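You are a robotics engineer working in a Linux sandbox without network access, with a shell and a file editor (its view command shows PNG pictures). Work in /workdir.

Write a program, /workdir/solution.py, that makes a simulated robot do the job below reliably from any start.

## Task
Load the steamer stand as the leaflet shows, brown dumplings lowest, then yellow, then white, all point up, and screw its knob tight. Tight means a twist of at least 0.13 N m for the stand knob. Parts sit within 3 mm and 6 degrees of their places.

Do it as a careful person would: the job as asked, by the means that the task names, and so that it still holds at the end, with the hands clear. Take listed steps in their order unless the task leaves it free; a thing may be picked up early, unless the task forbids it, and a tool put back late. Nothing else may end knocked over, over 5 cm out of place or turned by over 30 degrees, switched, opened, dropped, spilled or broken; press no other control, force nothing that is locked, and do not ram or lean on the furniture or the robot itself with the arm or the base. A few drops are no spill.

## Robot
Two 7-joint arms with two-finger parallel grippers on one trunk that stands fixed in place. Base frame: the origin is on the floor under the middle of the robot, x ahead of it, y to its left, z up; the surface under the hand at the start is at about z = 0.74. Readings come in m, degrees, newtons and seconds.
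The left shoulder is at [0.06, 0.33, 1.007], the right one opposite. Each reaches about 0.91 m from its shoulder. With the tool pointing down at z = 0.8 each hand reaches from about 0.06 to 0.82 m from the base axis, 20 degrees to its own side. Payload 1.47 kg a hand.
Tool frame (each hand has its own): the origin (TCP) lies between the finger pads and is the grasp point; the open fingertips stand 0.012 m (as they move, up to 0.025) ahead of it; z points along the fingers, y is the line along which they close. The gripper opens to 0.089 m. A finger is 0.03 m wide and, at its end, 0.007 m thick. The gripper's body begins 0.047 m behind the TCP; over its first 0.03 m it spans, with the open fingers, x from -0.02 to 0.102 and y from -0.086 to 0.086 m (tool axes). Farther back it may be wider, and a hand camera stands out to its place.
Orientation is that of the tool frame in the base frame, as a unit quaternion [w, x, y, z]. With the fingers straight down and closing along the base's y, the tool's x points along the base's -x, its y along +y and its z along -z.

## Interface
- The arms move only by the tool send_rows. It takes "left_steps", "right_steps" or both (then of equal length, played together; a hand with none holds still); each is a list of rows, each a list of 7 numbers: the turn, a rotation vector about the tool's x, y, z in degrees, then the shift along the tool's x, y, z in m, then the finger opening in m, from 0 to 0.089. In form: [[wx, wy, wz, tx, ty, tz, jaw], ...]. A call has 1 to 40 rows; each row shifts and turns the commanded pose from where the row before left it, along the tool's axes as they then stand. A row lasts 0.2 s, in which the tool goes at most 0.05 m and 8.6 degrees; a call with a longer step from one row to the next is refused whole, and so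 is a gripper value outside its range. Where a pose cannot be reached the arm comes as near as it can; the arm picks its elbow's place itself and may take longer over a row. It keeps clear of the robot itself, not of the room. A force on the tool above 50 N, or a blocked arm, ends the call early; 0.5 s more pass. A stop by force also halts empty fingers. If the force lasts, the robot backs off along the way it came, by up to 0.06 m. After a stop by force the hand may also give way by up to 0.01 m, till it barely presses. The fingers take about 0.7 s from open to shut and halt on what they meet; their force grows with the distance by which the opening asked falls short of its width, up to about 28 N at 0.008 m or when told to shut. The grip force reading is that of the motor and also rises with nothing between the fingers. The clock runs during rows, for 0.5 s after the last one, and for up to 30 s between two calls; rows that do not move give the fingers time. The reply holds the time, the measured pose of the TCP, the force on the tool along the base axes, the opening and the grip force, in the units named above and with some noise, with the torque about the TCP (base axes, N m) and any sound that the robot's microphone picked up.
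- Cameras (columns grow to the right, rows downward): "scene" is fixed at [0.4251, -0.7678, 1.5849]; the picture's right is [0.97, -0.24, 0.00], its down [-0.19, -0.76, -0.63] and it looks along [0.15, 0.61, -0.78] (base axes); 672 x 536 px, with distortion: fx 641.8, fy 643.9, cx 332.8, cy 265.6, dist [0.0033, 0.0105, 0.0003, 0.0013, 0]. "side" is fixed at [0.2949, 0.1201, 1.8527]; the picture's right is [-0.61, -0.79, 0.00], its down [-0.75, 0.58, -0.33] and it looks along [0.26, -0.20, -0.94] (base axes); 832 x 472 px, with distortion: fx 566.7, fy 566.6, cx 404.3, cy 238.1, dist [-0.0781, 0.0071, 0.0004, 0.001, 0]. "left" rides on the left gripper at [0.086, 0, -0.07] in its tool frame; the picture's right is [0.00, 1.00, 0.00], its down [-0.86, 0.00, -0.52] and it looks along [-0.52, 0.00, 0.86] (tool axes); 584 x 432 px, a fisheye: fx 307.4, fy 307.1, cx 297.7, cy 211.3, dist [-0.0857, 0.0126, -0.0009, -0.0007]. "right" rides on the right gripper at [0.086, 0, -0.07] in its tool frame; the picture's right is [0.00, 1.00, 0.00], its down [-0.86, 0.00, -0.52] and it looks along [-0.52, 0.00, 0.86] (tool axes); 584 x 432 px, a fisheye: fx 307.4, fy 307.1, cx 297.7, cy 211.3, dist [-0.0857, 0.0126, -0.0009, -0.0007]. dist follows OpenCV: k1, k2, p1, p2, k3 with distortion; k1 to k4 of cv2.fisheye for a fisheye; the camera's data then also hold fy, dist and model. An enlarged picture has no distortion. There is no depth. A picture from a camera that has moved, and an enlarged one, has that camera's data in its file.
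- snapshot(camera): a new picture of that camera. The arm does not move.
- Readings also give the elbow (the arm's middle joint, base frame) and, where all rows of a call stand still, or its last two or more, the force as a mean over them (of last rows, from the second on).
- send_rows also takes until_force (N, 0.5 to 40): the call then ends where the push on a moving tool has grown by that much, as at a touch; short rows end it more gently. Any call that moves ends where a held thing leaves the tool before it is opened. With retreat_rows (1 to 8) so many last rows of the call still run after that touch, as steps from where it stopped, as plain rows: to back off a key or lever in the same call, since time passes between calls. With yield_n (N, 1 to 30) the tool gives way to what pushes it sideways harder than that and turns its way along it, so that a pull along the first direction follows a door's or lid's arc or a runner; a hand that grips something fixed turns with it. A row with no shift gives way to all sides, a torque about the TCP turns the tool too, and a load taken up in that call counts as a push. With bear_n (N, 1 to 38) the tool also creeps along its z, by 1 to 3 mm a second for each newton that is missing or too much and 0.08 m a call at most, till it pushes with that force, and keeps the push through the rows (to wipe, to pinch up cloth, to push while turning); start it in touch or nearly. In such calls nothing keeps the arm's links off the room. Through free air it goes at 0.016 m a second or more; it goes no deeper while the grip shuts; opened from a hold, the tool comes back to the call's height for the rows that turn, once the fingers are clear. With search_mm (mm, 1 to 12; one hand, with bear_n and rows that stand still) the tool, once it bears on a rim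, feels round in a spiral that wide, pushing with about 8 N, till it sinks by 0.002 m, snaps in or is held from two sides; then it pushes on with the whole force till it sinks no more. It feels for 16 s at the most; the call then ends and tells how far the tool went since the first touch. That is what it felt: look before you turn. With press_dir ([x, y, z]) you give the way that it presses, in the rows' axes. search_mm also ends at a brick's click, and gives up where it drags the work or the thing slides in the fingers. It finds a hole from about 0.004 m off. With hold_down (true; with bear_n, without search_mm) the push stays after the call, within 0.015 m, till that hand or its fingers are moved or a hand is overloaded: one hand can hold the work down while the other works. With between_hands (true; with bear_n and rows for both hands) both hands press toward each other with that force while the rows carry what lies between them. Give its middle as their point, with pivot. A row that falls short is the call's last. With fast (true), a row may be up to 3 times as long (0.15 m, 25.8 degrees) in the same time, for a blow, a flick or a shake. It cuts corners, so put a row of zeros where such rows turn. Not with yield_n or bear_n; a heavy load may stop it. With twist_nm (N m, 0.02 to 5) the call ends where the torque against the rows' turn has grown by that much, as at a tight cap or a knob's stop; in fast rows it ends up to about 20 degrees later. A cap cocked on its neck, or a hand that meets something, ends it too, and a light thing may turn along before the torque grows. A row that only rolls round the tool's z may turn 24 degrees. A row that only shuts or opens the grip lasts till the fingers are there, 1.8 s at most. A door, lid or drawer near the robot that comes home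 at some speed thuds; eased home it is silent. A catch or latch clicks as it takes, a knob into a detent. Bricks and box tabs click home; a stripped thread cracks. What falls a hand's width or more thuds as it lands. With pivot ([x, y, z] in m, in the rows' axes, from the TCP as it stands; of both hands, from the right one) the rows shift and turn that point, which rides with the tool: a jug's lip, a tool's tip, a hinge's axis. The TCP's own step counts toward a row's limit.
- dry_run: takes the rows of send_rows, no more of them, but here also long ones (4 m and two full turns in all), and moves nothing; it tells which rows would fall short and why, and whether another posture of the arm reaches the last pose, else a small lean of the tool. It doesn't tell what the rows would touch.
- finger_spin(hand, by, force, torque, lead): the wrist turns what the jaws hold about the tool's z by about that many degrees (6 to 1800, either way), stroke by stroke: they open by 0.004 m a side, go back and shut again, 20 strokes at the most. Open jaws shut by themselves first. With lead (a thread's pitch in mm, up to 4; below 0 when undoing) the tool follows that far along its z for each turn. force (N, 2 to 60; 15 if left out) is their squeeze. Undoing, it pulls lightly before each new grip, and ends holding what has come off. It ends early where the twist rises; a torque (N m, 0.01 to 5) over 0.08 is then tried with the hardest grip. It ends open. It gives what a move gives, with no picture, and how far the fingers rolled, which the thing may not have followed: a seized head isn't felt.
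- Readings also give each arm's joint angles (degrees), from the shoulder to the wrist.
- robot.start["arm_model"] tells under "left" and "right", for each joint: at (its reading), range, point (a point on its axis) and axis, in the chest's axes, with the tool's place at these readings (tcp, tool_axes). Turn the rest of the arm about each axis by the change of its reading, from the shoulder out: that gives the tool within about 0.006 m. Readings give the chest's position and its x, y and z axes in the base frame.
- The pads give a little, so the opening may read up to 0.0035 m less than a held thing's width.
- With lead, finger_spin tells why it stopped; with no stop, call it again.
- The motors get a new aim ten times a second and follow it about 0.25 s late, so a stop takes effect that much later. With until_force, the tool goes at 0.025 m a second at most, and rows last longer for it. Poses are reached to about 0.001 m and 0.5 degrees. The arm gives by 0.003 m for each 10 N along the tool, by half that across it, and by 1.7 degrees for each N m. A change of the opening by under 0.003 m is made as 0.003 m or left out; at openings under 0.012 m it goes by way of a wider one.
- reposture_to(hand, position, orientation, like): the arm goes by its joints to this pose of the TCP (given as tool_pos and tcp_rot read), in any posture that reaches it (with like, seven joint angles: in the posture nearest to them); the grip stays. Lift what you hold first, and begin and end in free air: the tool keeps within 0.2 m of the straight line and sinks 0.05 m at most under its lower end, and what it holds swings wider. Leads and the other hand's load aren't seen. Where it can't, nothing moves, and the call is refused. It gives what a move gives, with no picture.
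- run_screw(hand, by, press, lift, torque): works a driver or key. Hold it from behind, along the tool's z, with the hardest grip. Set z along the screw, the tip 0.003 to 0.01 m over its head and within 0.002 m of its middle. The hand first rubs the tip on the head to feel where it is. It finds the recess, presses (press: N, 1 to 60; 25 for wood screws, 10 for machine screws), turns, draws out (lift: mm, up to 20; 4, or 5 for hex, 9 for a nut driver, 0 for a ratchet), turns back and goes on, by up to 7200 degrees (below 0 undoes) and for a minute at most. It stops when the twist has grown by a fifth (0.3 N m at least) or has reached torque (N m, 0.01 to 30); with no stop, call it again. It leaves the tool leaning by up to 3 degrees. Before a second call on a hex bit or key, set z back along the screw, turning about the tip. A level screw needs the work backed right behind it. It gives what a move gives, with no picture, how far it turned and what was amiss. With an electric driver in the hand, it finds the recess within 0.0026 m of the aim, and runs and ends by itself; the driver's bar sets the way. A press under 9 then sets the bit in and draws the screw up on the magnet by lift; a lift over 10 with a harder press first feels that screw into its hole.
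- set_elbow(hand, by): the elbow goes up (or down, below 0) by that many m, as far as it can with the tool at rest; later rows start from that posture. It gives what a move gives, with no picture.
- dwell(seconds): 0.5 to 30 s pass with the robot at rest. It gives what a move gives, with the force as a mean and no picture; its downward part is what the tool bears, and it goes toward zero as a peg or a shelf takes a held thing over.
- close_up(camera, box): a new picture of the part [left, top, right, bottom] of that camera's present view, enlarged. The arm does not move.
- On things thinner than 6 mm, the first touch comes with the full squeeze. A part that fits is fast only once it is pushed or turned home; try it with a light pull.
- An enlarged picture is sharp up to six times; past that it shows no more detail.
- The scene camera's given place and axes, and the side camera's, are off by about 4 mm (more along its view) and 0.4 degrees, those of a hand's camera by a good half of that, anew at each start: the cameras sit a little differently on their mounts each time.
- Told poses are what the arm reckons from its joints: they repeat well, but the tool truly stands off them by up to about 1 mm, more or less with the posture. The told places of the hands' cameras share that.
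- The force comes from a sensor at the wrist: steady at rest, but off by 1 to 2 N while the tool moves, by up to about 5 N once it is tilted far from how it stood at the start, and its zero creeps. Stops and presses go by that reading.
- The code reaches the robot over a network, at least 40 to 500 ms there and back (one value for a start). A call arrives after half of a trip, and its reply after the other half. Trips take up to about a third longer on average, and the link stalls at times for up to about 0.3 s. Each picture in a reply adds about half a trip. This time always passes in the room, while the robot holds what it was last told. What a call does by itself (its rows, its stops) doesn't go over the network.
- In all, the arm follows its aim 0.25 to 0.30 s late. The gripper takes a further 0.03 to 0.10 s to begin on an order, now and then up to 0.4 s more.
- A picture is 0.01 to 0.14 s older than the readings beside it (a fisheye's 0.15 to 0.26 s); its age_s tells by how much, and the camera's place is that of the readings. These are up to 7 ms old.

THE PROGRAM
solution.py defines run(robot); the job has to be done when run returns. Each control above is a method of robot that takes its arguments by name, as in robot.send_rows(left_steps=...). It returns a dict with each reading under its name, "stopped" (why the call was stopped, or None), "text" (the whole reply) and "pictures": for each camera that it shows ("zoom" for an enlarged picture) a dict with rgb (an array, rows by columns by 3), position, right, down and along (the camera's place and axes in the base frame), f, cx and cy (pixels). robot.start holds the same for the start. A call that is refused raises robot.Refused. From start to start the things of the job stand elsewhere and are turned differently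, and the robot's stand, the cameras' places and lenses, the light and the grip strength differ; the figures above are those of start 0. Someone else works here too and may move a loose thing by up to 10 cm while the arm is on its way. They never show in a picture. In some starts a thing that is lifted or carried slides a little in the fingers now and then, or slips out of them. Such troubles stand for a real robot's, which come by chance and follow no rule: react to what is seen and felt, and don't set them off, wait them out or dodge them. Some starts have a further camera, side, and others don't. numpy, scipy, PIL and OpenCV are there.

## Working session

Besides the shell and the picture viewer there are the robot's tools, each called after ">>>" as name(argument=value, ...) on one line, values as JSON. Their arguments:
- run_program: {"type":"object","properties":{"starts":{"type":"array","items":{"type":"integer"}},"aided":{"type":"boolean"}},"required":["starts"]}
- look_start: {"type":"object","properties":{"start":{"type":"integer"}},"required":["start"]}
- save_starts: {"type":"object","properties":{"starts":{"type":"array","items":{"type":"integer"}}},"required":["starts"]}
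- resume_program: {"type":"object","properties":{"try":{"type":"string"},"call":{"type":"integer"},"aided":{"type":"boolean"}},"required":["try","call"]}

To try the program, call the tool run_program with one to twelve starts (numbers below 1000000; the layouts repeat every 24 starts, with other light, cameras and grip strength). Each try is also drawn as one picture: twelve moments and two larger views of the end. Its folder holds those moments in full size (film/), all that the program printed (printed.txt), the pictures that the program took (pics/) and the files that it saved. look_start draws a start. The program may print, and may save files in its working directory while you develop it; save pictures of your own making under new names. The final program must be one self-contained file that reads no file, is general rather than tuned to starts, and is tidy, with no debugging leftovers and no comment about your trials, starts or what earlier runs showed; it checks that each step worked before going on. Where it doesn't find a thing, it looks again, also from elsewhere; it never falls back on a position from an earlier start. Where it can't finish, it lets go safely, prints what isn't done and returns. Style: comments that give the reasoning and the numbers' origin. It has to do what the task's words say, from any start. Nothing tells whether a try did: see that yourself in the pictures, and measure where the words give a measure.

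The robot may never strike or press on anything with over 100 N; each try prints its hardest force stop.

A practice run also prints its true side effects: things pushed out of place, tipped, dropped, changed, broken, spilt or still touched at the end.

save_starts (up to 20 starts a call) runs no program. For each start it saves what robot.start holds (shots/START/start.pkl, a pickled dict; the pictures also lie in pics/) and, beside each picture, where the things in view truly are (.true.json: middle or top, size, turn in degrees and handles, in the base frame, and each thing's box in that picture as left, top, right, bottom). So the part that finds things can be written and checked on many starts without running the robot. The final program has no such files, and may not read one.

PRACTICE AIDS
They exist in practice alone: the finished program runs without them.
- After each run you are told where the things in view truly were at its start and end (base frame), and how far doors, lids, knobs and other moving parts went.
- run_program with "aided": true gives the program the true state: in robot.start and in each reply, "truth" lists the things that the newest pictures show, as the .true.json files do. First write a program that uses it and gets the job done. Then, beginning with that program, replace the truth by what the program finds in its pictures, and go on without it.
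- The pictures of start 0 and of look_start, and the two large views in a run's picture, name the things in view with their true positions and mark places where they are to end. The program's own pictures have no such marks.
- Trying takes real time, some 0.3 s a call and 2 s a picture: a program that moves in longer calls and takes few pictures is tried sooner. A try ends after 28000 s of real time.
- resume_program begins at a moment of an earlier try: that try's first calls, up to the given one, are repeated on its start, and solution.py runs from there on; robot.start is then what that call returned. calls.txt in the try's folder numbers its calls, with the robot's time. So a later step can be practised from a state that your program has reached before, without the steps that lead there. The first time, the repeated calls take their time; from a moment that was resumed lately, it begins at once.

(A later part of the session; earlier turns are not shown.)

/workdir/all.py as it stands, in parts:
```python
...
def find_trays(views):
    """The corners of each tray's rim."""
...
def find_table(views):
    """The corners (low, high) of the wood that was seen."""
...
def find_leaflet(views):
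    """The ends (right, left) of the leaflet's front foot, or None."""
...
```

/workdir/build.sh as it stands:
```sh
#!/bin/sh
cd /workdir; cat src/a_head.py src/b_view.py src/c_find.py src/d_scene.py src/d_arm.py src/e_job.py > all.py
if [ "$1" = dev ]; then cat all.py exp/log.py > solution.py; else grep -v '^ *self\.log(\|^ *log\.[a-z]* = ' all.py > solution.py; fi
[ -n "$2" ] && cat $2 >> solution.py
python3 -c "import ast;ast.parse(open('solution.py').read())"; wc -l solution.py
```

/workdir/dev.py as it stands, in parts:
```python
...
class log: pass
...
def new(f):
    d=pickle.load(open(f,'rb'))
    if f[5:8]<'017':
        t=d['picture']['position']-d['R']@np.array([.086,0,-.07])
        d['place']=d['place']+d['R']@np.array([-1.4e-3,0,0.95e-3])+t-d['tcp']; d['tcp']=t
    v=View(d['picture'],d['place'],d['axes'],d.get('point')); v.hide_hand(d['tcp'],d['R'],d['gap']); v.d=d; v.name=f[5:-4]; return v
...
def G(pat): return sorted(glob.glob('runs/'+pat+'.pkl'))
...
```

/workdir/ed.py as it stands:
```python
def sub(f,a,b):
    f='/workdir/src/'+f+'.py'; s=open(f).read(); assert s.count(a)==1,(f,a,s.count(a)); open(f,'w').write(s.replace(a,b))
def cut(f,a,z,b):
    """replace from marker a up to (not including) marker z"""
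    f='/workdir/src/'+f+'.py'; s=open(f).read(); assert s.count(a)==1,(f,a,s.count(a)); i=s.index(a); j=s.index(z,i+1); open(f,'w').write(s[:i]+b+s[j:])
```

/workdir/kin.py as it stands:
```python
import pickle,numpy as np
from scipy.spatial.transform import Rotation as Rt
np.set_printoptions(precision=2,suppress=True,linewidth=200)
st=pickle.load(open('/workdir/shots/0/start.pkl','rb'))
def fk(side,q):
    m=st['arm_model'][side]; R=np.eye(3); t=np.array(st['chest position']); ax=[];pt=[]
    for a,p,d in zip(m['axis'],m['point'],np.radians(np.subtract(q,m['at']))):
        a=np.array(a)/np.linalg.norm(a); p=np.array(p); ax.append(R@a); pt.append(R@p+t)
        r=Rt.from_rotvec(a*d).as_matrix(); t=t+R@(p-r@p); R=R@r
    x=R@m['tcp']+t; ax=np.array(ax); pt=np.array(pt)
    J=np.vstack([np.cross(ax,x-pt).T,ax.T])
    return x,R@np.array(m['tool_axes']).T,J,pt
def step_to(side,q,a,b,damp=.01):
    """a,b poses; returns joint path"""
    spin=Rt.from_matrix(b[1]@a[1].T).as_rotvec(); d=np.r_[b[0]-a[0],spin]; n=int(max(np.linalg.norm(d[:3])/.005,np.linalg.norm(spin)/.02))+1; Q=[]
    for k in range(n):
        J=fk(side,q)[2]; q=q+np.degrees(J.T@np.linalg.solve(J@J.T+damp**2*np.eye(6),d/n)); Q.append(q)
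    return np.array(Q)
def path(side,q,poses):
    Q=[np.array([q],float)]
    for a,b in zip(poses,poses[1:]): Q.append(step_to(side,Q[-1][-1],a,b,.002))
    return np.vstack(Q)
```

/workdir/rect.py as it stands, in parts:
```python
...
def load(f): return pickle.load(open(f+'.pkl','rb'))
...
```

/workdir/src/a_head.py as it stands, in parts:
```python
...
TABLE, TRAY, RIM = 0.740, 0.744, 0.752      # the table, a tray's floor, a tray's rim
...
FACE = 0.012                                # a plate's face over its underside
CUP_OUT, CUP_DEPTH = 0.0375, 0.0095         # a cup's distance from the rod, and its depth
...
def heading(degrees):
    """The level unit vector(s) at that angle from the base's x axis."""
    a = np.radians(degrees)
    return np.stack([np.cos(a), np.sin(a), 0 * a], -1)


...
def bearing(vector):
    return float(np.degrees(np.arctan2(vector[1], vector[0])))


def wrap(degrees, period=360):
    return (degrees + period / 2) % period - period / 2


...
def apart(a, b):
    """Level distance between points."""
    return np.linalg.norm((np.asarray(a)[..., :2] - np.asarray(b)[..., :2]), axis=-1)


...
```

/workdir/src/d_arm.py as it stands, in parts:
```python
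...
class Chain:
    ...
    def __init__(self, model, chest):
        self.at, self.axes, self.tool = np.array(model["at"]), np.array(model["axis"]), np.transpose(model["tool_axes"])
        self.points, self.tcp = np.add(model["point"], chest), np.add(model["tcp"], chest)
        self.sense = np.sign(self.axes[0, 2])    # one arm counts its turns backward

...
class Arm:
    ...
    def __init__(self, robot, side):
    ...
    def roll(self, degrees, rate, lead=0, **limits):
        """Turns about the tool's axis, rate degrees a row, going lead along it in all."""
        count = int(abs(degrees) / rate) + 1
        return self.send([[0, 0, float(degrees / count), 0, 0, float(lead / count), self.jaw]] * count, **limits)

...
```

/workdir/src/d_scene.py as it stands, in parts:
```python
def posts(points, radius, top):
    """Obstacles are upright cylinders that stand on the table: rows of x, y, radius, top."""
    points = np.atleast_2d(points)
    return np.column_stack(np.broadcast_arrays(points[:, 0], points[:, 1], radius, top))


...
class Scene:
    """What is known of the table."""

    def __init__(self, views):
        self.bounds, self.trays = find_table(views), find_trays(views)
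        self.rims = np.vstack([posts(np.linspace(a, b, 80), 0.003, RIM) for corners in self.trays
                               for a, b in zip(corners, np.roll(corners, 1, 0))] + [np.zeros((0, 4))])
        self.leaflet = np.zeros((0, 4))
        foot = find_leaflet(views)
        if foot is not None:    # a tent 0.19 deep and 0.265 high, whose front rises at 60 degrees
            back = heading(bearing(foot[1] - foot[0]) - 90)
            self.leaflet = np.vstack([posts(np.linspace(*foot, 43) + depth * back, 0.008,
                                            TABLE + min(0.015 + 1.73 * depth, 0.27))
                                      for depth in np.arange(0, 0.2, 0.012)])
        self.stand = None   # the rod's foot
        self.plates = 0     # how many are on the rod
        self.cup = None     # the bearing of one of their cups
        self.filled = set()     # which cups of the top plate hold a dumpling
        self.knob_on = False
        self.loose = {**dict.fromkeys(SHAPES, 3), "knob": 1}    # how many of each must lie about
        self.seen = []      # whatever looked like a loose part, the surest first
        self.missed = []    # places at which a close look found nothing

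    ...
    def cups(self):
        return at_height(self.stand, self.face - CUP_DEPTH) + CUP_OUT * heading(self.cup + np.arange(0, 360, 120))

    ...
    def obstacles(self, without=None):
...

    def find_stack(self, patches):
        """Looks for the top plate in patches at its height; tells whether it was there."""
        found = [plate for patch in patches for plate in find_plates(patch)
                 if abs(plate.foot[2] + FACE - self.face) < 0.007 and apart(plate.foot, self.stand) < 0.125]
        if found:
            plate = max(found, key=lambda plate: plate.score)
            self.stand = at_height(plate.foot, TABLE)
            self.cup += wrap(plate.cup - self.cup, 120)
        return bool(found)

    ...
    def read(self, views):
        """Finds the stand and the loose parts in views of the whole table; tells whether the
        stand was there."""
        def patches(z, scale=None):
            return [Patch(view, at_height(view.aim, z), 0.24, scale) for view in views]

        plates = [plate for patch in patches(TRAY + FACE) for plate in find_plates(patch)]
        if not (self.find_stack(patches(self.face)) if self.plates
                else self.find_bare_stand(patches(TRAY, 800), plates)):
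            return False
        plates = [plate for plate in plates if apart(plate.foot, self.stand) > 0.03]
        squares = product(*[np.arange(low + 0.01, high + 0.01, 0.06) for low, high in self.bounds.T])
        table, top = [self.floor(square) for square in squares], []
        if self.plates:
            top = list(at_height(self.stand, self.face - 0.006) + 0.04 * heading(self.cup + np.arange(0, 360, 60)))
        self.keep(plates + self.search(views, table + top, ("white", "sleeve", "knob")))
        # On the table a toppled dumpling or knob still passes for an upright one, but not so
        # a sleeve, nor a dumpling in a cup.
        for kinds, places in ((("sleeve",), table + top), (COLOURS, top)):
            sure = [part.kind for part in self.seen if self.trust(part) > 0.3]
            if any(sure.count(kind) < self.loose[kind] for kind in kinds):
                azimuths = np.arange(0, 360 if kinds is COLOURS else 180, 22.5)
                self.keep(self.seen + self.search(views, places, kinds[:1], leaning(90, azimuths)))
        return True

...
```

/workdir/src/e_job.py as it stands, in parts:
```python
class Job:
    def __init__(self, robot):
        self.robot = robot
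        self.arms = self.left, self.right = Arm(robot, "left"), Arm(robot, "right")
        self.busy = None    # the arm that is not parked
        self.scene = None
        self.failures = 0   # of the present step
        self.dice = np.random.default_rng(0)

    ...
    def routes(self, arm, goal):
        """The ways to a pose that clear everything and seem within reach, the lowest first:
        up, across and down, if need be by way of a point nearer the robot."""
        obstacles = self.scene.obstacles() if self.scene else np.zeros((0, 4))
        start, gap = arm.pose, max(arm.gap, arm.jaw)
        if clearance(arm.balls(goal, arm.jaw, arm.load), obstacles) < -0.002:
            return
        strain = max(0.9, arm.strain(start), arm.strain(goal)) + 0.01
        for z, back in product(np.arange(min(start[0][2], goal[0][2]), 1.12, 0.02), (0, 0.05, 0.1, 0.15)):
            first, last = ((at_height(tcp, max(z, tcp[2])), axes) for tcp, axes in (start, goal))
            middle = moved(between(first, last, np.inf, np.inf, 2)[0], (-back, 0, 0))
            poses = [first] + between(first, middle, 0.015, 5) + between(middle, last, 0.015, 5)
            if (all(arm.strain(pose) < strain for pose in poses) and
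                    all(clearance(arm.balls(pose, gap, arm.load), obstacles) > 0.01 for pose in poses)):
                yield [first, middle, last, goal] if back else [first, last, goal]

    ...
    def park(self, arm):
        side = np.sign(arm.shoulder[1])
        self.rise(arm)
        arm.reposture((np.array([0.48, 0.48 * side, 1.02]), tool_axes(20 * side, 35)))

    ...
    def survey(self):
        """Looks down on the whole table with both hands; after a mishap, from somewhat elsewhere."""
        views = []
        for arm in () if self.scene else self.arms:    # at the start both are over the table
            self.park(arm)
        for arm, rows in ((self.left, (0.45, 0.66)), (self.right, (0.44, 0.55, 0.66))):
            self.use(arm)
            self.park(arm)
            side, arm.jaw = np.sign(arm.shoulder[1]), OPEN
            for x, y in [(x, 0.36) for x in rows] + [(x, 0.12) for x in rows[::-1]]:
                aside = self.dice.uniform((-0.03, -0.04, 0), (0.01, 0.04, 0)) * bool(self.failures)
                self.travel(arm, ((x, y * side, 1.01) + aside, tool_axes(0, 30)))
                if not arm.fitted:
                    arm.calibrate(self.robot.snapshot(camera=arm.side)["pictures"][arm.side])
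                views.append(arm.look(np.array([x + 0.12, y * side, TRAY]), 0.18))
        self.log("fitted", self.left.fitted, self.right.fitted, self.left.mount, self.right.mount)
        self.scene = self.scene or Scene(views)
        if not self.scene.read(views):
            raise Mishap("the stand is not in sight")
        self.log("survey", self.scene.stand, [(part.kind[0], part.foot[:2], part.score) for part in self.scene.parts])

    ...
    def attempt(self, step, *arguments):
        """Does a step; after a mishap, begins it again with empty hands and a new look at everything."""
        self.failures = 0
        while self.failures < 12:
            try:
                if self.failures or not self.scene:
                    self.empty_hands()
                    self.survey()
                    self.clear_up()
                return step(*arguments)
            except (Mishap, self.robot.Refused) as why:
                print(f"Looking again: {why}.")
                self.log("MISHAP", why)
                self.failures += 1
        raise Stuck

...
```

```bash
cd /workdir && python3 - <<'E'
from ed import *
cut('d_scene','    def __init__(self, views):','        self.stand = None ','''    def __init__(self):
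        self.bounds, self.trays = None, []
        self.rims = self.leaflet = np.zeros((0, 4))    # as obstacles
''')
sub('d_scene','''    def find_stack(self, patches):''','''    def find_furniture(self, views):
        self.bounds, self.trays = find_table(views), find_trays(views)
        self.rims = np.vstack([posts(np.linspace(a, b, 80), 0.003, RIM) for corners in self.trays
                               for a, b in zip(corners, np.roll(corners, 1, 0))] + [np.zeros((0, 4))])
        foot = find_leaflet(views)
        if foot is not None:    # a tent 0.19 deep and 0.265 high, whose front rises at 60 degrees
            back = heading(bearing(foot[1] - foot[0]) - 90)
            self.leaflet = np.vstack([posts(np.linspace(*foot, 43) + depth * back, 0.008,
                                            TABLE + min(0.015 + 1.73 * depth, 0.27))
                                      for depth in np.arange(0, 0.2, 0.012)])

    def find_stack(self, patches):''')
sub('d_scene','''        plates = [plate for patch in patches(TRAY + FACE)''','''        self.find_furniture(views)
        plates = [plate for patch in patches(TRAY + FACE)''')
sub('d_scene','''"""Finds the stand and the loose parts in views of the whole table; tells whether the
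        stand was there."""''','''"""Finds everything in views of the whole table; tells whether the stand was there."""''')
sub('e_job','        self.scene = None\n','        self.scene = Scene()\n')
sub('e_job','obstacles = self.scene.obstacles() if self.scene else np.zeros((0, 4))','obstacles = self.scene.obstacles()')
sub('e_job','''        for arm in () if self.scene else self.arms:    # at the start both are over the table
            self.park(arm)
''','''        if self.busy is None:    # at the start both are over the table
            self.park(self.left)
            self.busy = self.right
''')
sub('e_job','''        self.scene = self.scene or Scene(views)
''','')
sub('e_job','if self.failures or not self.scene:','if self.failures or self.scene.stand is None:')
sub('e_job','self.left.mount, self.right.mount)','self.left.mount, self.right.mount, self.scene.bounds, len(self.scene.trays))')
sub('e_job','''        self.log("fitted", self.left.fitted, self.right.fitted, self.left.mount, self.right.mount, self.scene.bounds, len(self.scene.trays))
''','')
sub('e_job','''        self.log("survey",''','''        self.log("fitted", self.left.fitted, self.right.fitted, self.scene.bounds, len(self.scene.trays), self.scene.leaflet[[0, 42], :2] if len(self.scene.leaflet) else None)
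        self.log("survey",''')
E
cat > t46.py <<'E'
from dev import *
for run in ('041_start27','042_start36','038_start28','040_start49','039_start39'):
    fs=G(run+'/v*_survey')
    for k in list(range(0,len(fs),10))[::max(1,len(fs)//40)]:
        S=Scene(); S.find_furniture([new(f) for f in fs[k:k+10]])
        print(run,k,S.bounds.round(2).ravel(),[t.mean(0).round(3) for t in S.trays],[np.round(sorted(apart(t,np.roll(t,1,0))[:2]),3) for t in S.trays],S.leaflet[[0,42],:2].round(2).ravel())
E
python3 t46.py
```

```text
041_start27 0 [ 0.38 -0.59  1.06  0.57] [array([ 0.535, -0.285], dtype=float32), array([0.541, 0.25 ], dtype=float32)] [array([0.298, 0.318], dtype=float32), array([0.298, 0.322], dtype=float32)] [ 0.76 -0.24  0.77  0.18]
041_start27 40 [ 0.38 -0.59  1.06  0.57] [array([ 0.534, -0.285], dtype=float32), array([0.541, 0.25 ], dtype=float32)] [array([0.3  , 0.318], dtype=float32), array([0.299, 0.321], dtype=float32)] [ 0.75 -0.24  0.77  0.18]
041_start27 80 [ 0.38 -0.59  1.06  0.57] [array([ 0.534, -0.285], dtype=float32), array([0.541, 0.25 ], dtype=float32)] [array([0.3  , 0.318], dtype=float32), array([0.299, 0.32 ], dtype=float32)] [ 0.75 -0.24  0.77  0.18]
041_start27 120 [ 0.38 -0.59  1.06  0.57] [array([ 0.535, -0.285], dtype=float32), array([0.542, 0.251], dtype=float32)] [array([0.298, 0.318], dtype=float32), array([0.299, 0.32 ], dtype=float32)] [ 0.76 -0.24  0.77  0.18]
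041_start27 160 [ 0.41 -0.59  1.06  0.57] [array([ 0.535, -0.285], dtype=float32), array([0.541, 0.25 ], dtype=float32)] [array([0.298, 0.318], dtype=float32), array([0.299, 0.32 ], dtype=float32)] [ 0.76 -0.24  0.77  0.18]
042_start36 0 [ 0.39 -0.53  1.06  0.59] [array([ 0.585, -0.186], dtype=float32), array([0.593, 0.359], dtype=float32)] [array([0.298, 0.316], dtype=float32), array([0.298, 0.318], dtype=float32)] [ 0.82 -0.1   0.8   0.32]
042_start36 30 [ 0.39 -0.53  1.06  0.59] [array([ 0.585, -0.186], dtype=float32), array([0.593, 0.359], dtype=float32)] [array([0.298, 0.316], dtype=float32), array([0.298, 0.318], dtype=float32)] [ 0.82 -0.1   0.8   0.32]
042_start36 60 [ 0.39 -0.53  1.06  0.59] [array([ 0.585, -0.186], dtype=float32), array([0.593, 0.359], dtype=float32)] [array([0.298, 0.316], dtype=float32), array([0.298, 0.318], dtype=float32)] [ 0.82 -0.1   0.8   0.32]
042_start36 90 [ 0.39 -0.53  1.06  0.59] [array([ 0.585, -0.186], dtype=float32), array([0.593, 0.359], dtype=float32)] [array([0.298, 0.316], dtype=float32), array([0.298, 0.318], dtype=float32)] [ 0.82 -0.1   0.8   0.32]
042_start36 120 [ 0.39 -0.53  1.06  0.59] [array([ 0.584, -0.186], dtype=float32), array([0.593, 0.358], dtype=float32)] [array([0.298, 0.318], dtype=float32), array([0.298, 0.318], dtype=float32)] [ 0.82 -0.1   0.8   0.32]
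038_start28 0 [ 0.39 -0.51  1.06  0.6 ] [array([ 0.569, -0.139], dtype=float32), array([0.606, 0.416], dtype=float32)] [array([0.296, 0.315], dtype=float32), array([0.299, 0.319], dtype=float32)] [ 0.83 -0.06  0.81  0.36]
038_start28 20 [ 0.39 -0.52  1.06  0.6 ] [array([ 0.569, -0.139], dtype=float32), array([0.606, 0.417], dtype=float32)] [array([0.295, 0.316], dtype=float32), array([0.299, 0.319], dtype=float32)] [ 0.83 -0.06  0.81  0.36]
038_start28 40 [ 0.39 -0.52  1.06  0.6 ] [array([ 0.569, -0.139], dtype=float32), array([0.606, 0.417], dtype=float32)] [array([0.296, 0.315], dtype=float32), array([0.3  , 0.319], dtype=float32)] [ 0.83 -0.06  0.81  0.36]
038_start28 60 [ 0.39 -0.48  1.06  0.6 ] [array([ 0.569, -0.139], dtype=float32), array([0.606, 0.416], dtype=float32)] [array([0.295, 0.315], dtype=float32), array([0.299, 0.319], dtype=float32)] [ 0.83 -0.06  0.81  0.36]
040_start49 0 [ 0.39 -0.57  1.06  0.59] [array([ 0.576, -0.189], dtype=float32), array([0.604, 0.318], dtype=float32)] [array([0.296, 0.318], dtype=float32), array([0.299, 0.32 ], dtype=float32)] [ 0.81 -0.16  0.83  0.26]
040_start49 10 [ 0.39 -0.57  1.06  0.59] [array([ 0.576, -0.189], dtype=float32), array([0.604, 0.318], dtype=float32)] [array([0.296, 0.318], dtype=float32), array([0.298, 0.321], dtype=float32)] [ 0.81 -0.16  0.83  0.26]
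040_start49 20 [ 0.39 -0.57  1.06  0.59] [array([ 0.576, -0.189], dtype=float32), array([0.604, 0.318], dtype=float32)] [array([0.296, 0.318], dtype=float32), array([0.299, 0.32 ], dtype=float32)] [ 0.81 -0.16  0.83  0.26]
040_start49 30 [ 0.39 -0.57  1.06  0.59] [array([ 0.576, -0.189], dtype=float32), array([0.604, 0.318], dtype=float32)] [array([0.296, 0.318], dtype=float32), array([0.299, 0.321], dtype=float32)] [ 0.81 -0.16  0.83  0.26]
039_start39 0 [ 0.44 -0.48  1.05  0.59] [array([ 0.628, -0.131], dtype=float32), array([0.666, 0.426], dtype=float32)] [array([0.298, 0.317], dtype=float32), array([0.297, 0.317], dtype=float32)] [ 0.87 -0.1   0.85  0.32]
039_start39 10 [ 0.44 -0.48  1.05  0.59] [array([ 0.628, -0.131], dtype=float32), array([0.666, 0.426], dtype=float32)] [array([0.298, 0.317], dtype=float32), array([0.297, 0.318], dtype=float32)] [ 0.87 -0.1   0.85  0.32]
039_start39 20 [ 0.44 -0.48  1.06  0.59] [array([ 0.628, -0.131], dtype=float32), array([0.666, 0.427], dtype=float32)] [array([0.298, 0.317], dtype=float32), array([0.297, 0.318], dtype=float32)] [ 0.87 -0.1   0.85  0.32]
039_start39 30 [ 0.44 -0.48  1.05  0.59] [array([ 0.628, -0.131], dtype=float32), array([0.666, 0.426], dtype=float32)] [array([0.298, 0.317], dtype=float32), array([0.297, 0.317], dtype=float32)] [ 0.87 -0.1   0.85  0.32]
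039_start39 40 [ 0.44 -0.48  1.06  0.59] [array([ 0.629, -0.131], dtype=float32), array([0.666, 0.427], dtype=float32)] [array([0.298, 0.317], dtype=float32), array([0.297, 0.318], dtype=float32)] [ 0.87 -0.1   0.85  0.32]
039_start39 50 [ 0.44 -0.48  1.06  0.59] [array([ 0.628, -0.131], dtype=float32), array([0.666, 0.426], dtype=float32)] [array([0.298, 0.317], dtype=float32), array([0.297, 0.318], dtype=float32)] [ 0.87 -0.1   0.85  0.32]
039_start39 60 [ 0.44 -0.48  1.05  0.59] [array([ 0.628, -0.131], dtype=float32), array([0.666, 0.426], dtype=float32)] [array([0.298, 0.317], dtype=float32), array([0.297, 0.318], dtype=float32)] [ 0.87 -0.1   0.85  0.32]
```

```bash
cd /workdir && timeout 200 python3 harness.py 2 && mkdir -p old/src8 && cp src/* old/src8/ && ./build.sh dev; df -h /workdir | tail -1
```

```text
25 max j 128 (lpling>fetch>travel>use>park>rise) n>130: 0 smin 0.023 thread dq 67 elbow 1.09 hops 13 [] calls 359 cpu 56 []
28 max j 127 (radd_dumpling>fetch>travel) n>130: 0 smin 0.020 thread dq 64 elbow 1.02 hops 15 [] calls 363 cpu 54 []
1650 solution.py
/dev/vda        252G  9.0G   73G  11% /
```

>>> run_program(starts=[72,73,74,75,76,77,80,81], aided=true)

```text
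start 72: the program ran to its end; ended at 1176 s after 606 calls; force stops 0; side effects: none; picture: runs/044_start72/film.png
truly, at the start (base frame, m): steamer stand middle [0.645, -0.067, 0.819], turned -99.0 degrees; steamer plate middle [0.534, 0.206, 0.755], turned -87.0 degrees; brown dumpling middle [0.496, -0.224, 0.759], turned 87.0 degrees; brown dumpling middle [0.577, -0.298, 0.759], turned 127.0 degrees; brown dumpling middle [0.863, -0.427, 0.755], turned 159.0 degrees; spacer sleeve middle [0.465, -0.446, 0.755], turned 87.0 degrees; steamer plate middle [0.668, 0.293, 0.755], turned -87.0 degrees; yellow dumpling middle [0.581, -0.228, 0.759], turned 96.0 degrees; yellow dumpling middle [0.752, -0.227, 0.755], turned 174.0 degrees; yellow dumpling middle [0.489, -0.364, 0.759], turned 176.0 degrees; spacer sleeve middle [0.531, -0.449, 0.755], turned 87.0 degrees; steamer plate middle [0.676, 0.133, 0.755], turned -87.0 degrees; white dumpling middle [0.65, -0.303, 0.759], turned -157.0 degrees; white dumpling middle [0.492, -0.294, 0.759], turned 145.0 degrees; white dumpling middle [0.574, -0.368, 0.759], turned -175.0 degrees; spacer sleeve middle [0.597, -0.452, 0.755], turned 87.0 degrees
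truly, at the end (base frame, m): steamer stand middle [0.647, -0.066, 0.819], turned -106.0 degrees; steamer plate middle [0.648, -0.066, 0.809], turned -134.0 degrees; brown dumpling middle [0.657, -0.03, 0.772], turned 55.0 degrees; brown dumpling middle [0.676, -0.093, 0.772], turned 173.0 degrees; brown dumpling middle [0.611, -0.078, 0.772], turned 167.0 degrees; spacer sleeve middle [0.648, -0.066, 0.875], turned 134.0 degrees; steamer plate middle [0.648, -0.066, 0.765], turned -134.0 degrees; yellow dumpling middle [0.656, -0.029, 0.816], turned 69.0 degrees; yellow dumpling middle [0.612, -0.078, 0.816], turned 165.0 degrees; yellow dumpling middle [0.676, -0.093, 0.816], turned -125.0 degrees; spacer sleeve middle [0.648, -0.066, 0.787], turned 122.0 degrees; steamer plate middle [0.648, -0.066, 0.853], turned -134.0 degrees; white dumpling middle [0.656, -0.031, 0.86], turned -174.0 degrees; white dumpling middle [0.612, -0.077, 0.86], turned 159.0 degrees; white dumpling middle [0.676, -0.092, 0.86], turned -128.0 degrees; spacer sleeve middle [0.648, -0.067, 0.831], turned 120.0 degrees
Looking again: the right hand did not get through (stopped in row 2 (right hand): the held thing left the tool; the commanded pose is now the measured one).
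The stand is loaded and its knob is tight.

start 73: the program ran to its end; ended at 868 s after 555 calls; force stops 0; side effects: none; picture: runs/044_start73/film.png
truly, at the start (base frame, m): steamer stand middle [0.628, 0.048, 0.819], turned -89.0 degrees; steamer plate middle [0.536, 0.312, 0.755], turned -85.0 degrees; brown dumpling middle [0.493, -0.084, 0.759], turned 90.0 degrees; brown dumpling middle [0.579, -0.153, 0.759], turned 130.0 degrees; brown dumpling middle [0.65, -0.127, 0.759], turned 98.0 degrees; spacer sleeve middle [0.474, -0.307, 0.755], turned 90.0 degrees; steamer plate middle [0.665, 0.405, 0.755], turned -85.0 degrees; yellow dumpling middle [0.578, -0.083, 0.759], turned 99.0 degrees; yellow dumpling middle [0.65, -0.281, 0.759], turned 96.0 degrees; yellow dumpling middle [0.494, -0.224, 0.759], turned 179.0 degrees; spacer sleeve middle [0.54, -0.307, 0.755], turned 90.0 degrees; steamer plate middle [0.681, 0.246, 0.755], turned -85.0 degrees; white dumpling middle [0.647, -0.062, 0.759], turned -148.0 degrees; white dumpling middle [0.494, -0.154, 0.759], turned 148.0 degrees; white dumpling middle [0.579, -0.223, 0.759], turned -172.0 degrees; spacer sleeve middle [0.606, -0.306, 0.755], turned 90.0 degrees
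truly, at the end (base frame, m): steamer stand middle [0.631, 0.05, 0.819], turned -96.0 degrees; steamer plate middle [0.631, 0.049, 0.809], turned -126.0 degrees; brown dumpling middle [0.634, 0.089, 0.772], turned 48.0 degrees; brown dumpling middle [0.597, 0.033, 0.772], turned 130.0 degrees; brown dumpling middle [0.662, 0.027, 0.772], turned 137.0 degrees; spacer sleeve middle [0.631, 0.05, 0.875], turned 99.0 degrees; steamer plate middle [0.631, 0.05, 0.765], turned -125.0 degrees; yellow dumpling middle [0.636, 0.084, 0.816], turned 66.0 degrees; yellow dumpling middle [0.597, 0.034, 0.816], turned 133.0 degrees; yellow dumpling middle [0.663, 0.027, 0.816], turned -144.0 degrees; spacer sleeve middle [0.632, 0.05, 0.787], turned 107.0 degrees; steamer plate middle [0.631, 0.05, 0.853], turned -126.0 degrees; white dumpling middle [0.662, 0.027, 0.86], turned -120.0 degrees; white dumpling middle [0.597, 0.033, 0.86], turned 146.0 degrees; white dumpling middle [0.634, 0.088, 0.86], turned -173.0 degrees; spacer sleeve middle [0.631, 0.049, 0.831], turned 108.0 degrees
The stand is loaded and its knob is tight.

start 74: the program ran to its end; ended at 1059 s after 608 calls; force stops 0; side effects: none; picture: runs/044_start74/film.png
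truly, at the start (base frame, m): steamer stand middle [0.664, 0.07, 0.819], turned -93.0 degrees; steamer plate middle [0.572, 0.327, 0.755], turned -79.0 degrees; brown dumpling middle [0.544, -0.089, 0.759], turned 91.0 degrees; brown dumpling middle [0.63, -0.158, 0.759], turned 131.0 degrees; brown dumpling middle [0.859, -0.194, 0.755], turned 105.0 degrees; spacer sleeve middle [0.527, -0.312, 0.755], turned 91.0 degrees; steamer plate middle [0.693, 0.431, 0.755], turned -79.0 degrees; yellow dumpling middle [0.629, -0.088, 0.759], turned 100.0 degrees; yellow dumpling middle [0.697, -0.238, 0.759], turned 63.0 degrees; yellow dumpling middle [0.546, -0.229, 0.759], turned 180.0 degrees; spacer sleeve middle [0.593, -0.311, 0.755], turned 91.0 degrees; steamer plate middle [0.722, 0.274, 0.755], turned -79.0 degrees; white dumpling middle [0.714, -0.087, 0.759], turned 109.0 degrees; white dumpling middle [0.545, -0.159, 0.759], turned 149.0 degrees; white dumpling middle [0.631, -0.228, 0.759], turned -171.0 degrees; spacer sleeve middle [0.659, -0.311, 0.755], turned 91.0 degrees
truly, at the end (base frame, m): steamer stand middle [0.662, 0.073, 0.819], turned -101.0 degrees; steamer plate middle [0.663, 0.073, 0.809], turned -124.0 degrees; brown dumpling middle [0.664, 0.11, 0.772], turned 58.0 degrees; brown dumpling middle [0.694, 0.051, 0.772], turned 169.0 degrees; brown dumpling middle [0.63, 0.056, 0.772], turned 113.0 degrees; spacer sleeve middle [0.663, 0.073, 0.787], turned 106.0 degrees; steamer plate middle [0.662, 0.073, 0.765], turned -124.0 degrees; yellow dumpling middle [0.691, 0.054, 0.816], turned 133.0 degrees; yellow dumpling middle [0.665, 0.112, 0.816], turned 58.0 degrees; yellow dumpling middle [0.626, 0.057, 0.816], turned 179.0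 degrees; spacer sleeve middle [0.663, 0.073, 0.831], turned 119.0 degrees; steamer plate middle [0.662, 0.073, 0.853], turned -124.0 degrees; white dumpling middle [0.664, 0.112, 0.86], turned 87.0 degrees; white dumpling middle [0.692, 0.054, 0.86], turned -176.0 degrees; white dumpling middle [0.627, 0.058, 0.86], turned -162.0 degrees; spacer sleeve middle [0.663, 0.073, 0.875], turned 105.0 degrees
Looking again: the left hand did not get through (stopped in row 4 (left hand): the held thing left the tool; the commanded pose is now the measured one).
The stand is loaded and its knob is tight.

start 75: the program ran to its end; ended at 955 s after 542 calls; force stops 0; side effects: none; picture: runs/044_start75/film.png
truly, at the start (base frame, m): steamer stand middle [0.551, -0.021, 0.819], turned -94.0 degrees; steamer plate middle [0.474, 0.252, 0.755], turned -92.0 degrees; brown dumpling middle [0.45, -0.18, 0.759], turned 90.0 degrees; brown dumpling middle [0.535, -0.25, 0.759], turned 130.0 degrees; brown dumpling middle [0.714, -0.142, 0.755], turned 134.0 degrees; spacer sleeve middle [0.43, -0.403, 0.755], turned 90.0 degrees; steamer plate middle [0.633, 0.347, 0.755], turned 8.0 degrees; yellow dumpling middle [0.535, -0.18, 0.759], turned 99.0 degrees; yellow dumpling middle [0.657, -0.408, 0.759], turned 29.0 degrees; yellow dumpling middle [0.45, -0.32, 0.759], turned 179.0 degrees; spacer sleeve middle [0.496, -0.403, 0.755], turned 90.0 degrees; steamer plate middle [0.619, 0.177, 0.755], turned 180.0 degrees; white dumpling middle [0.616, -0.264, 0.759], turned -120.0 degrees; white dumpling middle [0.45, -0.25, 0.759], turned 148.0 degrees; white dumpling middle [0.535, -0.32, 0.759], turned -172.0 degrees; spacer sleeve middle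 [0.562, -0.403, 0.755], turned 90.0 degrees
truly, at the end (base frame, m): steamer stand middle [0.552, -0.022, 0.819], turned -97.0 degrees; steamer plate middle [0.553, -0.023, 0.765], turned -121.0 degrees; brown dumpling middle [0.554, 0.015, 0.772], turned 63.0 degrees; brown dumpling middle [0.585, -0.042, 0.772], turned -176.0 degrees; brown dumpling middle [0.519, -0.043, 0.772], turned 142.0 degrees; spacer sleeve middle [0.553, -0.023, 0.875], turned 104.0 degrees; steamer plate middle [0.552, -0.023, 0.853], turned -3.0 degrees; yellow dumpling middle [0.554, 0.014, 0.816], turned 73.0 degrees; yellow dumpling middle [0.52, -0.041, 0.816], turned 64.0 degrees; yellow dumpling middle [0.586, -0.046, 0.816], turned -128.0 degrees; spacer sleeve middle [0.552, -0.023, 0.831], turned 123.0 degrees; steamer plate middle [0.553, -0.023, 0.809], turned 118.0 degrees; white dumpling middle [0.555, 0.012, 0.86], turned -133.0 degrees; white dumpling middle [0.519, -0.042, 0.86], turned -179.0 degrees; white dumpling middle [0.585, -0.045, 0.86], turned -115.0 degrees; spacer sleeve middle [0.553, -0.022, 0.787], turned 134.0 degrees
The stand is loaded and its knob is tight.

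start 76: the program ran to its end; ended at 854 s after 540 calls; force stops 0; side effects: none; picture: runs/044_start76/film.png
truly, at the start (base frame, m): steamer stand middle [0.61, 0.127, 0.819], turned -74.0 degrees; steamer plate middle [0.536, 0.417, 0.755], turned -91.0 degrees; brown dumpling middle [0.488, -0.031, 0.759], turned 89.0 degrees; brown dumpling middle [0.571, -0.103, 0.759], turned 129.0 degrees; brown dumpling middle [0.687, -0.225, 0.759], turned 109.0 degrees; spacer sleeve middle [0.462, -0.253, 0.755], turned 89.0 degrees; steamer plate middle [0.675, 0.494, 0.755], turned -91.0 degrees; yellow dumpling middle [0.573, -0.033, 0.759], turned 98.0 degrees; yellow dumpling middle [0.756, -0.054, 0.755], turned -80.0 degrees; yellow dumpling middle [0.484, -0.171, 0.759], turned 178.0 degrees; spacer sleeve middle [0.528, -0.255, 0.755], turned 89.0 degrees; steamer plate middle [0.673, 0.334, 0.755], turned -91.0 degrees; white dumpling middle [0.695, -0.084, 0.759], turned 164.0 degrees; white dumpling middle [0.486, -0.101, 0.759], turned 147.0 degrees; white dumpling middle [0.569, -0.173, 0.759], turned -173.0 degrees; spacer sleeve middle [0.594, -0.257, 0.755], turned 89.0 degrees
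truly, at the end (base frame, m): steamer stand middle [0.611, 0.125, 0.819], turned -79.0 degrees; steamer plate middle [0.611, 0.124, 0.809], turned -116.0 degrees; brown dumpling middle [0.645, 0.107, 0.772], turned 121.0 degrees; brown dumpling middle [0.608, 0.162, 0.772], turned 108.0 degrees; brown dumpling middle [0.58, 0.104, 0.772], turned 129.0 degrees; spacer sleeve middle [0.611, 0.125, 0.875], turned 98.0 degrees; steamer plate middle [0.611, 0.124, 0.853], turned -116.0 degrees; yellow dumpling middle [0.608, 0.162, 0.816], turned 72.0 degrees; yellow dumpling middle [0.58, 0.103, 0.816], turned -70.0 degrees; yellow dumpling middle [0.646, 0.109, 0.816], turned -145.0 degrees; spacer sleeve middle [0.612, 0.124, 0.787], turned 109.0 degrees; steamer plate middle [0.611, 0.124, 0.765], turned -115.0 degrees; white dumpling middle [0.608, 0.161, 0.86], turned 151.0 degrees; white dumpling middle [0.579, 0.104, 0.86], turned 158.0 degrees; white dumpling middle [0.644, 0.109, 0.86], turned -127.0 degrees; spacer sleeve middle [0.612, 0.124, 0.831], turned 116.0 degrees
The stand is loaded and its knob is tight.

start 77: the program ran to its end; ended at 1016 s after 637 calls; force stops 0; side effects: none; picture: runs/044_start77/film.png
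truly, at the start (base frame, m): steamer stand middle [0.594, 0.107, 0.819], turned -7.0 degrees; steamer plate middle [0.536, 0.366, 0.755], turned -94.0 degrees; brown dumpling middle [0.488, -0.049, 0.759], turned 92.0 degrees; brown dumpling middle [0.576, -0.116, 0.759], turned 132.0 degrees; brown dumpling middle [0.708, -0.224, 0.759], turned 129.0 degrees; spacer sleeve middle [0.477, -0.273, 0.755], turned 92.0 degrees; steamer plate middle [0.679, 0.436, 0.755], turned -94.0 degrees; yellow dumpling middle [0.573, -0.046, 0.759], turned 101.0 degrees; yellow dumpling middle [0.824, -0.184, 0.755], turned 61.0 degrees; yellow dumpling middle [0.494, -0.189, 0.759], turned -179.0 degrees; spacer sleeve middle [0.543, -0.27, 0.755], turned 92.0 degrees; steamer plate middle [0.668, 0.276, 0.755], turned -94.0 degrees; white dumpling middle [0.759, -0.063, 0.755], turned -147.0 degrees; white dumpling middle [0.491, -0.119, 0.759], turned 150.0 degrees; white dumpling middle [0.579, -0.186, 0.759], turned -170.0 degrees; spacer sleeve middle [0.609, -0.268, 0.755], turned 92.0 degrees
truly, at the end (base frame, m): steamer stand middle [0.591, 0.109, 0.819], turned -13.0 degrees; steamer plate middle [0.591, 0.108, 0.809], turned -117.0 degrees; brown dumpling middle [0.561, 0.088, 0.772], turned 84.0 degrees; brown dumpling middle [0.624, 0.091, 0.772], turned -176.0 degrees; brown dumpling middle [0.589, 0.146, 0.772], turned 90.0 degrees; spacer sleeve middle [0.592, 0.109, 0.831], turned 104.0 degrees; steamer plate middle [0.591, 0.109, 0.853], turned -118.0 degrees; yellow dumpling middle [0.59, 0.147, 0.816], turned 89.0 degrees; yellow dumpling middle [0.624, 0.091, 0.816], turned 116.0 degrees; yellow dumpling middle [0.561, 0.089, 0.816], turned -148.0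 degrees; spacer sleeve middle [0.592, 0.109, 0.787], turned 110.0 degrees; steamer plate middle [0.591, 0.109, 0.765], turned -117.0 degrees; white dumpling middle [0.563, 0.09, 0.86], turned -157.0 degrees; white dumpling middle [0.624, 0.092, 0.86], turned -171.0 degrees; white dumpling middle [0.59, 0.146, 0.86], turned -176.0 degrees; spacer sleeve middle [0.592, 0.108, 0.875], turned 112.0 degrees
Looking again: a brown dumpling does not sit right.
Looking again: the yellow dumpling is not where it was seen.
The stand is loaded and its knob is tight.

start 80: the program ran to its end; ended at 1019 s after 541 calls; force stops 0; side effects: none; picture: runs/044_start80/film.png
truly, at the start (base frame, m): steamer stand middle [0.648, 0.028, 0.819], turned -101.0 degrees; steamer plate middle [0.505, 0.276, 0.755], turned -89.0 degrees; brown dumpling middle [0.5, -0.13, 0.759], turned 90.0 degrees; brown dumpling middle [0.585, -0.2, 0.759], turned 130.0 degrees; brown dumpling middle [0.768, -0.209, 0.755], turned 103.0 degrees; spacer sleeve middle [0.48, -0.353, 0.755], turned 90.0 degrees; steamer plate middle [0.642, 0.358, 0.755], turned -89.0 degrees; yellow dumpling middle [0.585, -0.13, 0.759], turned 99.0 degrees; yellow dumpling middle [0.775, -0.31, 0.755], turned -42.0 degrees; yellow dumpling middle [0.5, -0.27, 0.759], turned 179.0 degrees; spacer sleeve middle [0.546, -0.353, 0.755], turned 90.0 degrees; steamer plate middle [0.644, 0.198, 0.755], turned -89.0 degrees; white dumpling middle [0.647, -0.184, 0.759], turned 18.0 degrees; white dumpling middle [0.5, -0.2, 0.759], turned 148.0 degrees; white dumpling middle [0.585, -0.27, 0.759], turned -172.0 degrees; spacer sleeve middle [0.612, -0.353, 0.755], turned 90.0 degrees
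truly, at the end (base frame, m): steamer stand middle [0.65, 0.034, 0.819], turned -105.0 degrees; steamer plate middle [0.65, 0.034, 0.809], turned -124.0 degrees; brown dumpling middle [0.68, 0.013, 0.772], turned 123.0 degrees; brown dumpling middle [0.652, 0.072, 0.772], turned 106.0 degrees; brown dumpling middle [0.616, 0.016, 0.772], turned 115.0 degrees; spacer sleeve middle [0.65, 0.034, 0.875], turned 134.0 degrees; steamer plate middle [0.65, 0.034, 0.765], turned -124.0 degrees; yellow dumpling middle [0.653, 0.07, 0.816], turned 81.0 degrees; yellow dumpling middle [0.615, 0.016, 0.816], turned -23.0 degrees; yellow dumpling middle [0.682, 0.014, 0.816], turned -132.0 degrees; spacer sleeve middle [0.65, 0.034, 0.787], turned 115.0 degrees; steamer plate middle [0.65, 0.034, 0.853], turned -125.0 degrees; white dumpling middle [0.653, 0.071, 0.86], turned 6.0 degrees; white dumpling middle [0.617, 0.017, 0.86], turned 164.0 degrees; white dumpling middle [0.682, 0.013, 0.86], turned -121.0 degrees; spacer sleeve middle [0.65, 0.033, 0.831], turned 114.0 degrees
The stand is loaded and its knob is tight.

start 81: the program ran to its end; ended at 991 s after 555 calls; force stops 0; side effects: none; picture: runs/044_start81/film.png
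truly, at the start (base frame, m): steamer stand middle [0.529, 0.09, 0.819], turned 9.0 degrees; steamer plate middle [0.459, 0.34, 0.755], turned -88.0 degrees; brown dumpling middle [0.432, -0.103, 0.759], turned 95.0 degrees; brown dumpling middle [0.523, -0.166, 0.759], turned 135.0 degrees; brown dumpling middle [0.657, -0.216, 0.759], turned -137.0 degrees; spacer sleeve middle [0.432, -0.327, 0.755], turned 95.0 degrees; steamer plate middle [0.594, 0.426, 0.755], turned -88.0 degrees; yellow dumpling middle [0.517, -0.096, 0.759], turned 104.0 degrees; yellow dumpling middle [0.609, -0.099, 0.759], turned -50.0 degrees; yellow dumpling middle [0.444, -0.243, 0.759], turned -176.0 degrees; spacer sleeve middle [0.497, -0.321, 0.755], turned 95.0 degrees; steamer plate middle [0.601, 0.266, 0.755], turned -88.0 degrees; white dumpling middle [0.664, -0.278, 0.759], turned -141.0 degrees; white dumpling middle [0.438, -0.173, 0.759], turned 153.0 degrees; white dumpling middle [0.529, -0.235, 0.759], turned -167.0 degrees; spacer sleeve middle [0.563, -0.316, 0.755], turned 95.0 degrees
truly, at the end (base frame, m): steamer stand middle [0.531, 0.087, 0.819], turned 3.0 degrees; steamer plate middle [0.531, 0.087, 0.853], turned -113.0 degrees; brown dumpling middle [0.566, 0.071, 0.772], turned 138.0 degrees; brown dumpling middle [0.526, 0.125, 0.772], turned 93.0 degrees; brown dumpling middle [0.5, 0.065, 0.772], turned -130.0 degrees; spacer sleeve middle [0.531, 0.087, 0.875], turned 106.0 degrees; steamer plate middle [0.531, 0.087, 0.809], turned -113.0 degrees; yellow dumpling middle [0.526, 0.125, 0.816], turned 76.0 degrees; yellow dumpling middle [0.565, 0.074, 0.816], turned 2.0 degrees; yellow dumpling middle [0.503, 0.064, 0.816], turned -177.0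 degrees; spacer sleeve middle [0.531, 0.088, 0.831], turned 120.0 degrees; steamer plate middle [0.531, 0.087, 0.765], turned -113.0 degrees; white dumpling middle [0.5, 0.066, 0.86], turned -134.0 degrees; white dumpling middle [0.526, 0.122, 0.86], turned 126.0 degrees; white dumpling middle [0.564, 0.074, 0.86], turned -107.0 degrees; spacer sleeve middle [0.531, 0.087, 0.787], turned 124.0 degrees
The stand is loaded and its knob is tight.
```

```bash
cd /workdir; cat > t47.py <<'E'
from dev import *
import os
def errs(T):
    P=[t for t in T if 'plate' in t['name']]; out={}
    for t in T:
        if 'dumpling' not in t['name']: continue
        c=np.array(t['centre']); p=[p for p in P if apart(p['centre'],c)<.05 and 0<c[2]-p['centre'][2]<.012]
        if not p: continue
        p=p[0]; cups=np.array(p['centre'])+CUP_OUT*heading(p['yaw']+90+np.arange(0,360,120)); k=apart(cups,c).argmin()
        b=bearing(cups[k]-p['centre']); e=(c-cups[k])*1e3
        out[t['name'][0],int(round(wrap(b-95)/120))]=(e@heading(b),e@heading(b+90),t['tilt'])
    return out
allf=[]
for run in sorted(glob.glob('runs/'+sys.argv[1])):
    H={}
    for f in sorted(glob.glob(run+'/v*.pkl')):
        d=pickle.load(open(f,'rb'))
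        for k,e in errs(d['truth']).items(): H.setdefault(k,[]).append((f[len(run)+1:-4],e))
    F=errs(pickle.load(open(run+'/last_truth.pk','rb')))
    print(run)
    for k,h in H.items():
        E=np.array([e[:2] for _,e in h]); last=np.array(F[k][:2]) if k in F else E[-1]
        allf.append(np.r_[E[:3].mean(0),E[-4:].mean(0),last])
        if max(np.hypot(*last),np.hypot(*E[-4:].mean(0)))>2.1: print('  ',k,'end',last.round(1),' '.join('%s:%.0f,%.0f'%(n[1:9],*e[:2]) for n,e in h[:3]+h[3::max(1,len(h)//6)]))
A=np.array(allf); print(len(A),'mean',A.mean(0).round(2),'std',A.std(0).round(2)); print(np.sort(np.hypot(A[:,0],A[:,1]))[-14:].round(1)); print(np.sort(np.hypot(A[:,2],A[:,3]))[-14:].round(1))
E
python3 t47.py '044_*'
```

```text
runs/044_start72
runs/044_start73
   ('y', 0) end [-2.2 -1.3] 043_off_:-2,-1 044_off_:-1,-0 045_fetc:-1,-0 046_see_:-1,-0 053_see_:-1,-0 060_fetc:-1,-0 067_off_:-3,-1 074_see_:-3,-1 081_see_:-3,-1
runs/044_start74
   ('y', -1) end [-3.7 -0.1] 052_off_:-1,-1 053_off_:-1,-1 054_fetc:-1,-1 055_see_:-1,-1 062_see_:-1,-1 069_fetc:-1,-1 076_off_:-2,-0 083_see_:-2,-0 090_see_:-2,-0 097_see_:-1,-1
   ('y', 1) end [ 2.8 -1.8] 061_off_:1,-0 062_see_:1,-0 063_off_:1,-0 064_off_:1,-0 070_see_:1,-0 076_off_:1,-0 082_see_:1,-0 088_off_:1,-0 094_fetc:1,-0
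   ('w', -1) end [-2.  1.] 080_off_:1,1 081_fetc:1,1 082_see_:1,1 083_see_:1,1 086_off_:1,1 089_fetc:1,1 092_see_:1,1 095_see_:1,2 098_tigh:1,2
runs/044_start75
   ('b', 1) end [1.9 1. ] 026_off_:-0,1 027_see_:-0,1 028_off_:-0,1 029_off_:-0,1 038_fetc:1,2 047_see_:1,2 056_thre:1,2 065_fetc:0,2 074_off_:0,2 083_see_:1,1
   ('y', -1) end [ 2.7 -2. ] 045_off_:1,-0 046_fetc:1,-0 047_see_:1,-0 048_see_:1,-0 054_fetc:1,-0 060_add_:1,-1 066_see_:1,-1 072_off_:1,-1 078_see_:1,-1 084_tigh:1,-0
   ('w', 0) end [-2.4 -1.2] 064_off_:-1,-1 065_fetc:-1,-1 066_see_:-1,-1 067_see_:-1,-1 070_see_:-1,-1 073_see_:-1,-1 076_off_:-1,-1 079_thre:-1,-1 082_thre:-1,-1
   ('w', -1) end [ 2.2 -0.5] 068_off_:1,1 069_fetc:1,1 070_see_:1,1 071_see_:1,1 073_see_:1,1 075_off_:1,1 077_fetc:1,1 079_thre:1,1 081_see_:1,0 083_see_:1,1
   ('w', 1) end [0.5 1.9] 072_off_:1,2 073_see_:1,2 074_off_:1,2 075_off_:1,2 077_fetc:1,2 079_thre:1,2 081_see_:2,2 083_see_:1,2
runs/044_start76
runs/044_start77
   ('w', 1) end [-3.7  1.3] 099_off_:-4,-0 100_off_:-3,1 101_see_:-3,1 102_off_:-3,1 104_off_:-3,1 106_see_:-3,1 108_fetc:-3,1 110_look:-3,1 112_see_:-3,1 114_see_:-4,1
runs/044_start80
   ('y', 1) end [1.8 0.8] 050_off_:2,2 051_see_:2,2 052_off_:2,2 053_off_:2,2 059_see_:2,2 065_off_:2,2 071_fetc:2,2 077_off_:2,2 083_see_:2,1
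   ('w', -1) end [0.8 1.2] 070_off_:1,1 071_fetc:1,1 072_see_:1,1 073_see_:1,1 075_see_:1,1 077_off_:1,1 079_fetc:1,1 081_thre:1,1 083_see_:1,1 085_see_:2,2
runs/044_start81
   ('w', -1) end [-2.   0.9] 067_off_:-1,-0 068_fetc:-1,-0 069_see_:-1,-0 070_see_:-1,-0 073_see_:-1,-0 076_see_:-1,-0 079_off_:-1,-0 082_thre:-1,-0 085_fetc:-1,-0 088_see_:-1,-0
   ('w', 0) end [-2.2  0.7] 071_off_:-2,-0 072_fetc:-2,-0 073_see_:-2,-0 074_see_:-2,-0 077_off_:-2,-0 080_fetc:-2,-0 083_see_:-2,-0 086_see_:-2,-0 089_tigh:-1,1
72 mean [0.08 0.26 0.08 0.17 0.06 0.21] std [1.06 1.04 1.09 0.97 1.32 0.99]
[1.9 1.9 1.9 1.9 2.  2.  2.  2.  2.  2.  2.2 2.3 2.3 3.7]
[1.8 1.9 1.9 1.9 1.9 1.9 1.9 2.  2.1 2.2 2.3 2.7 2.8 4. ]
```

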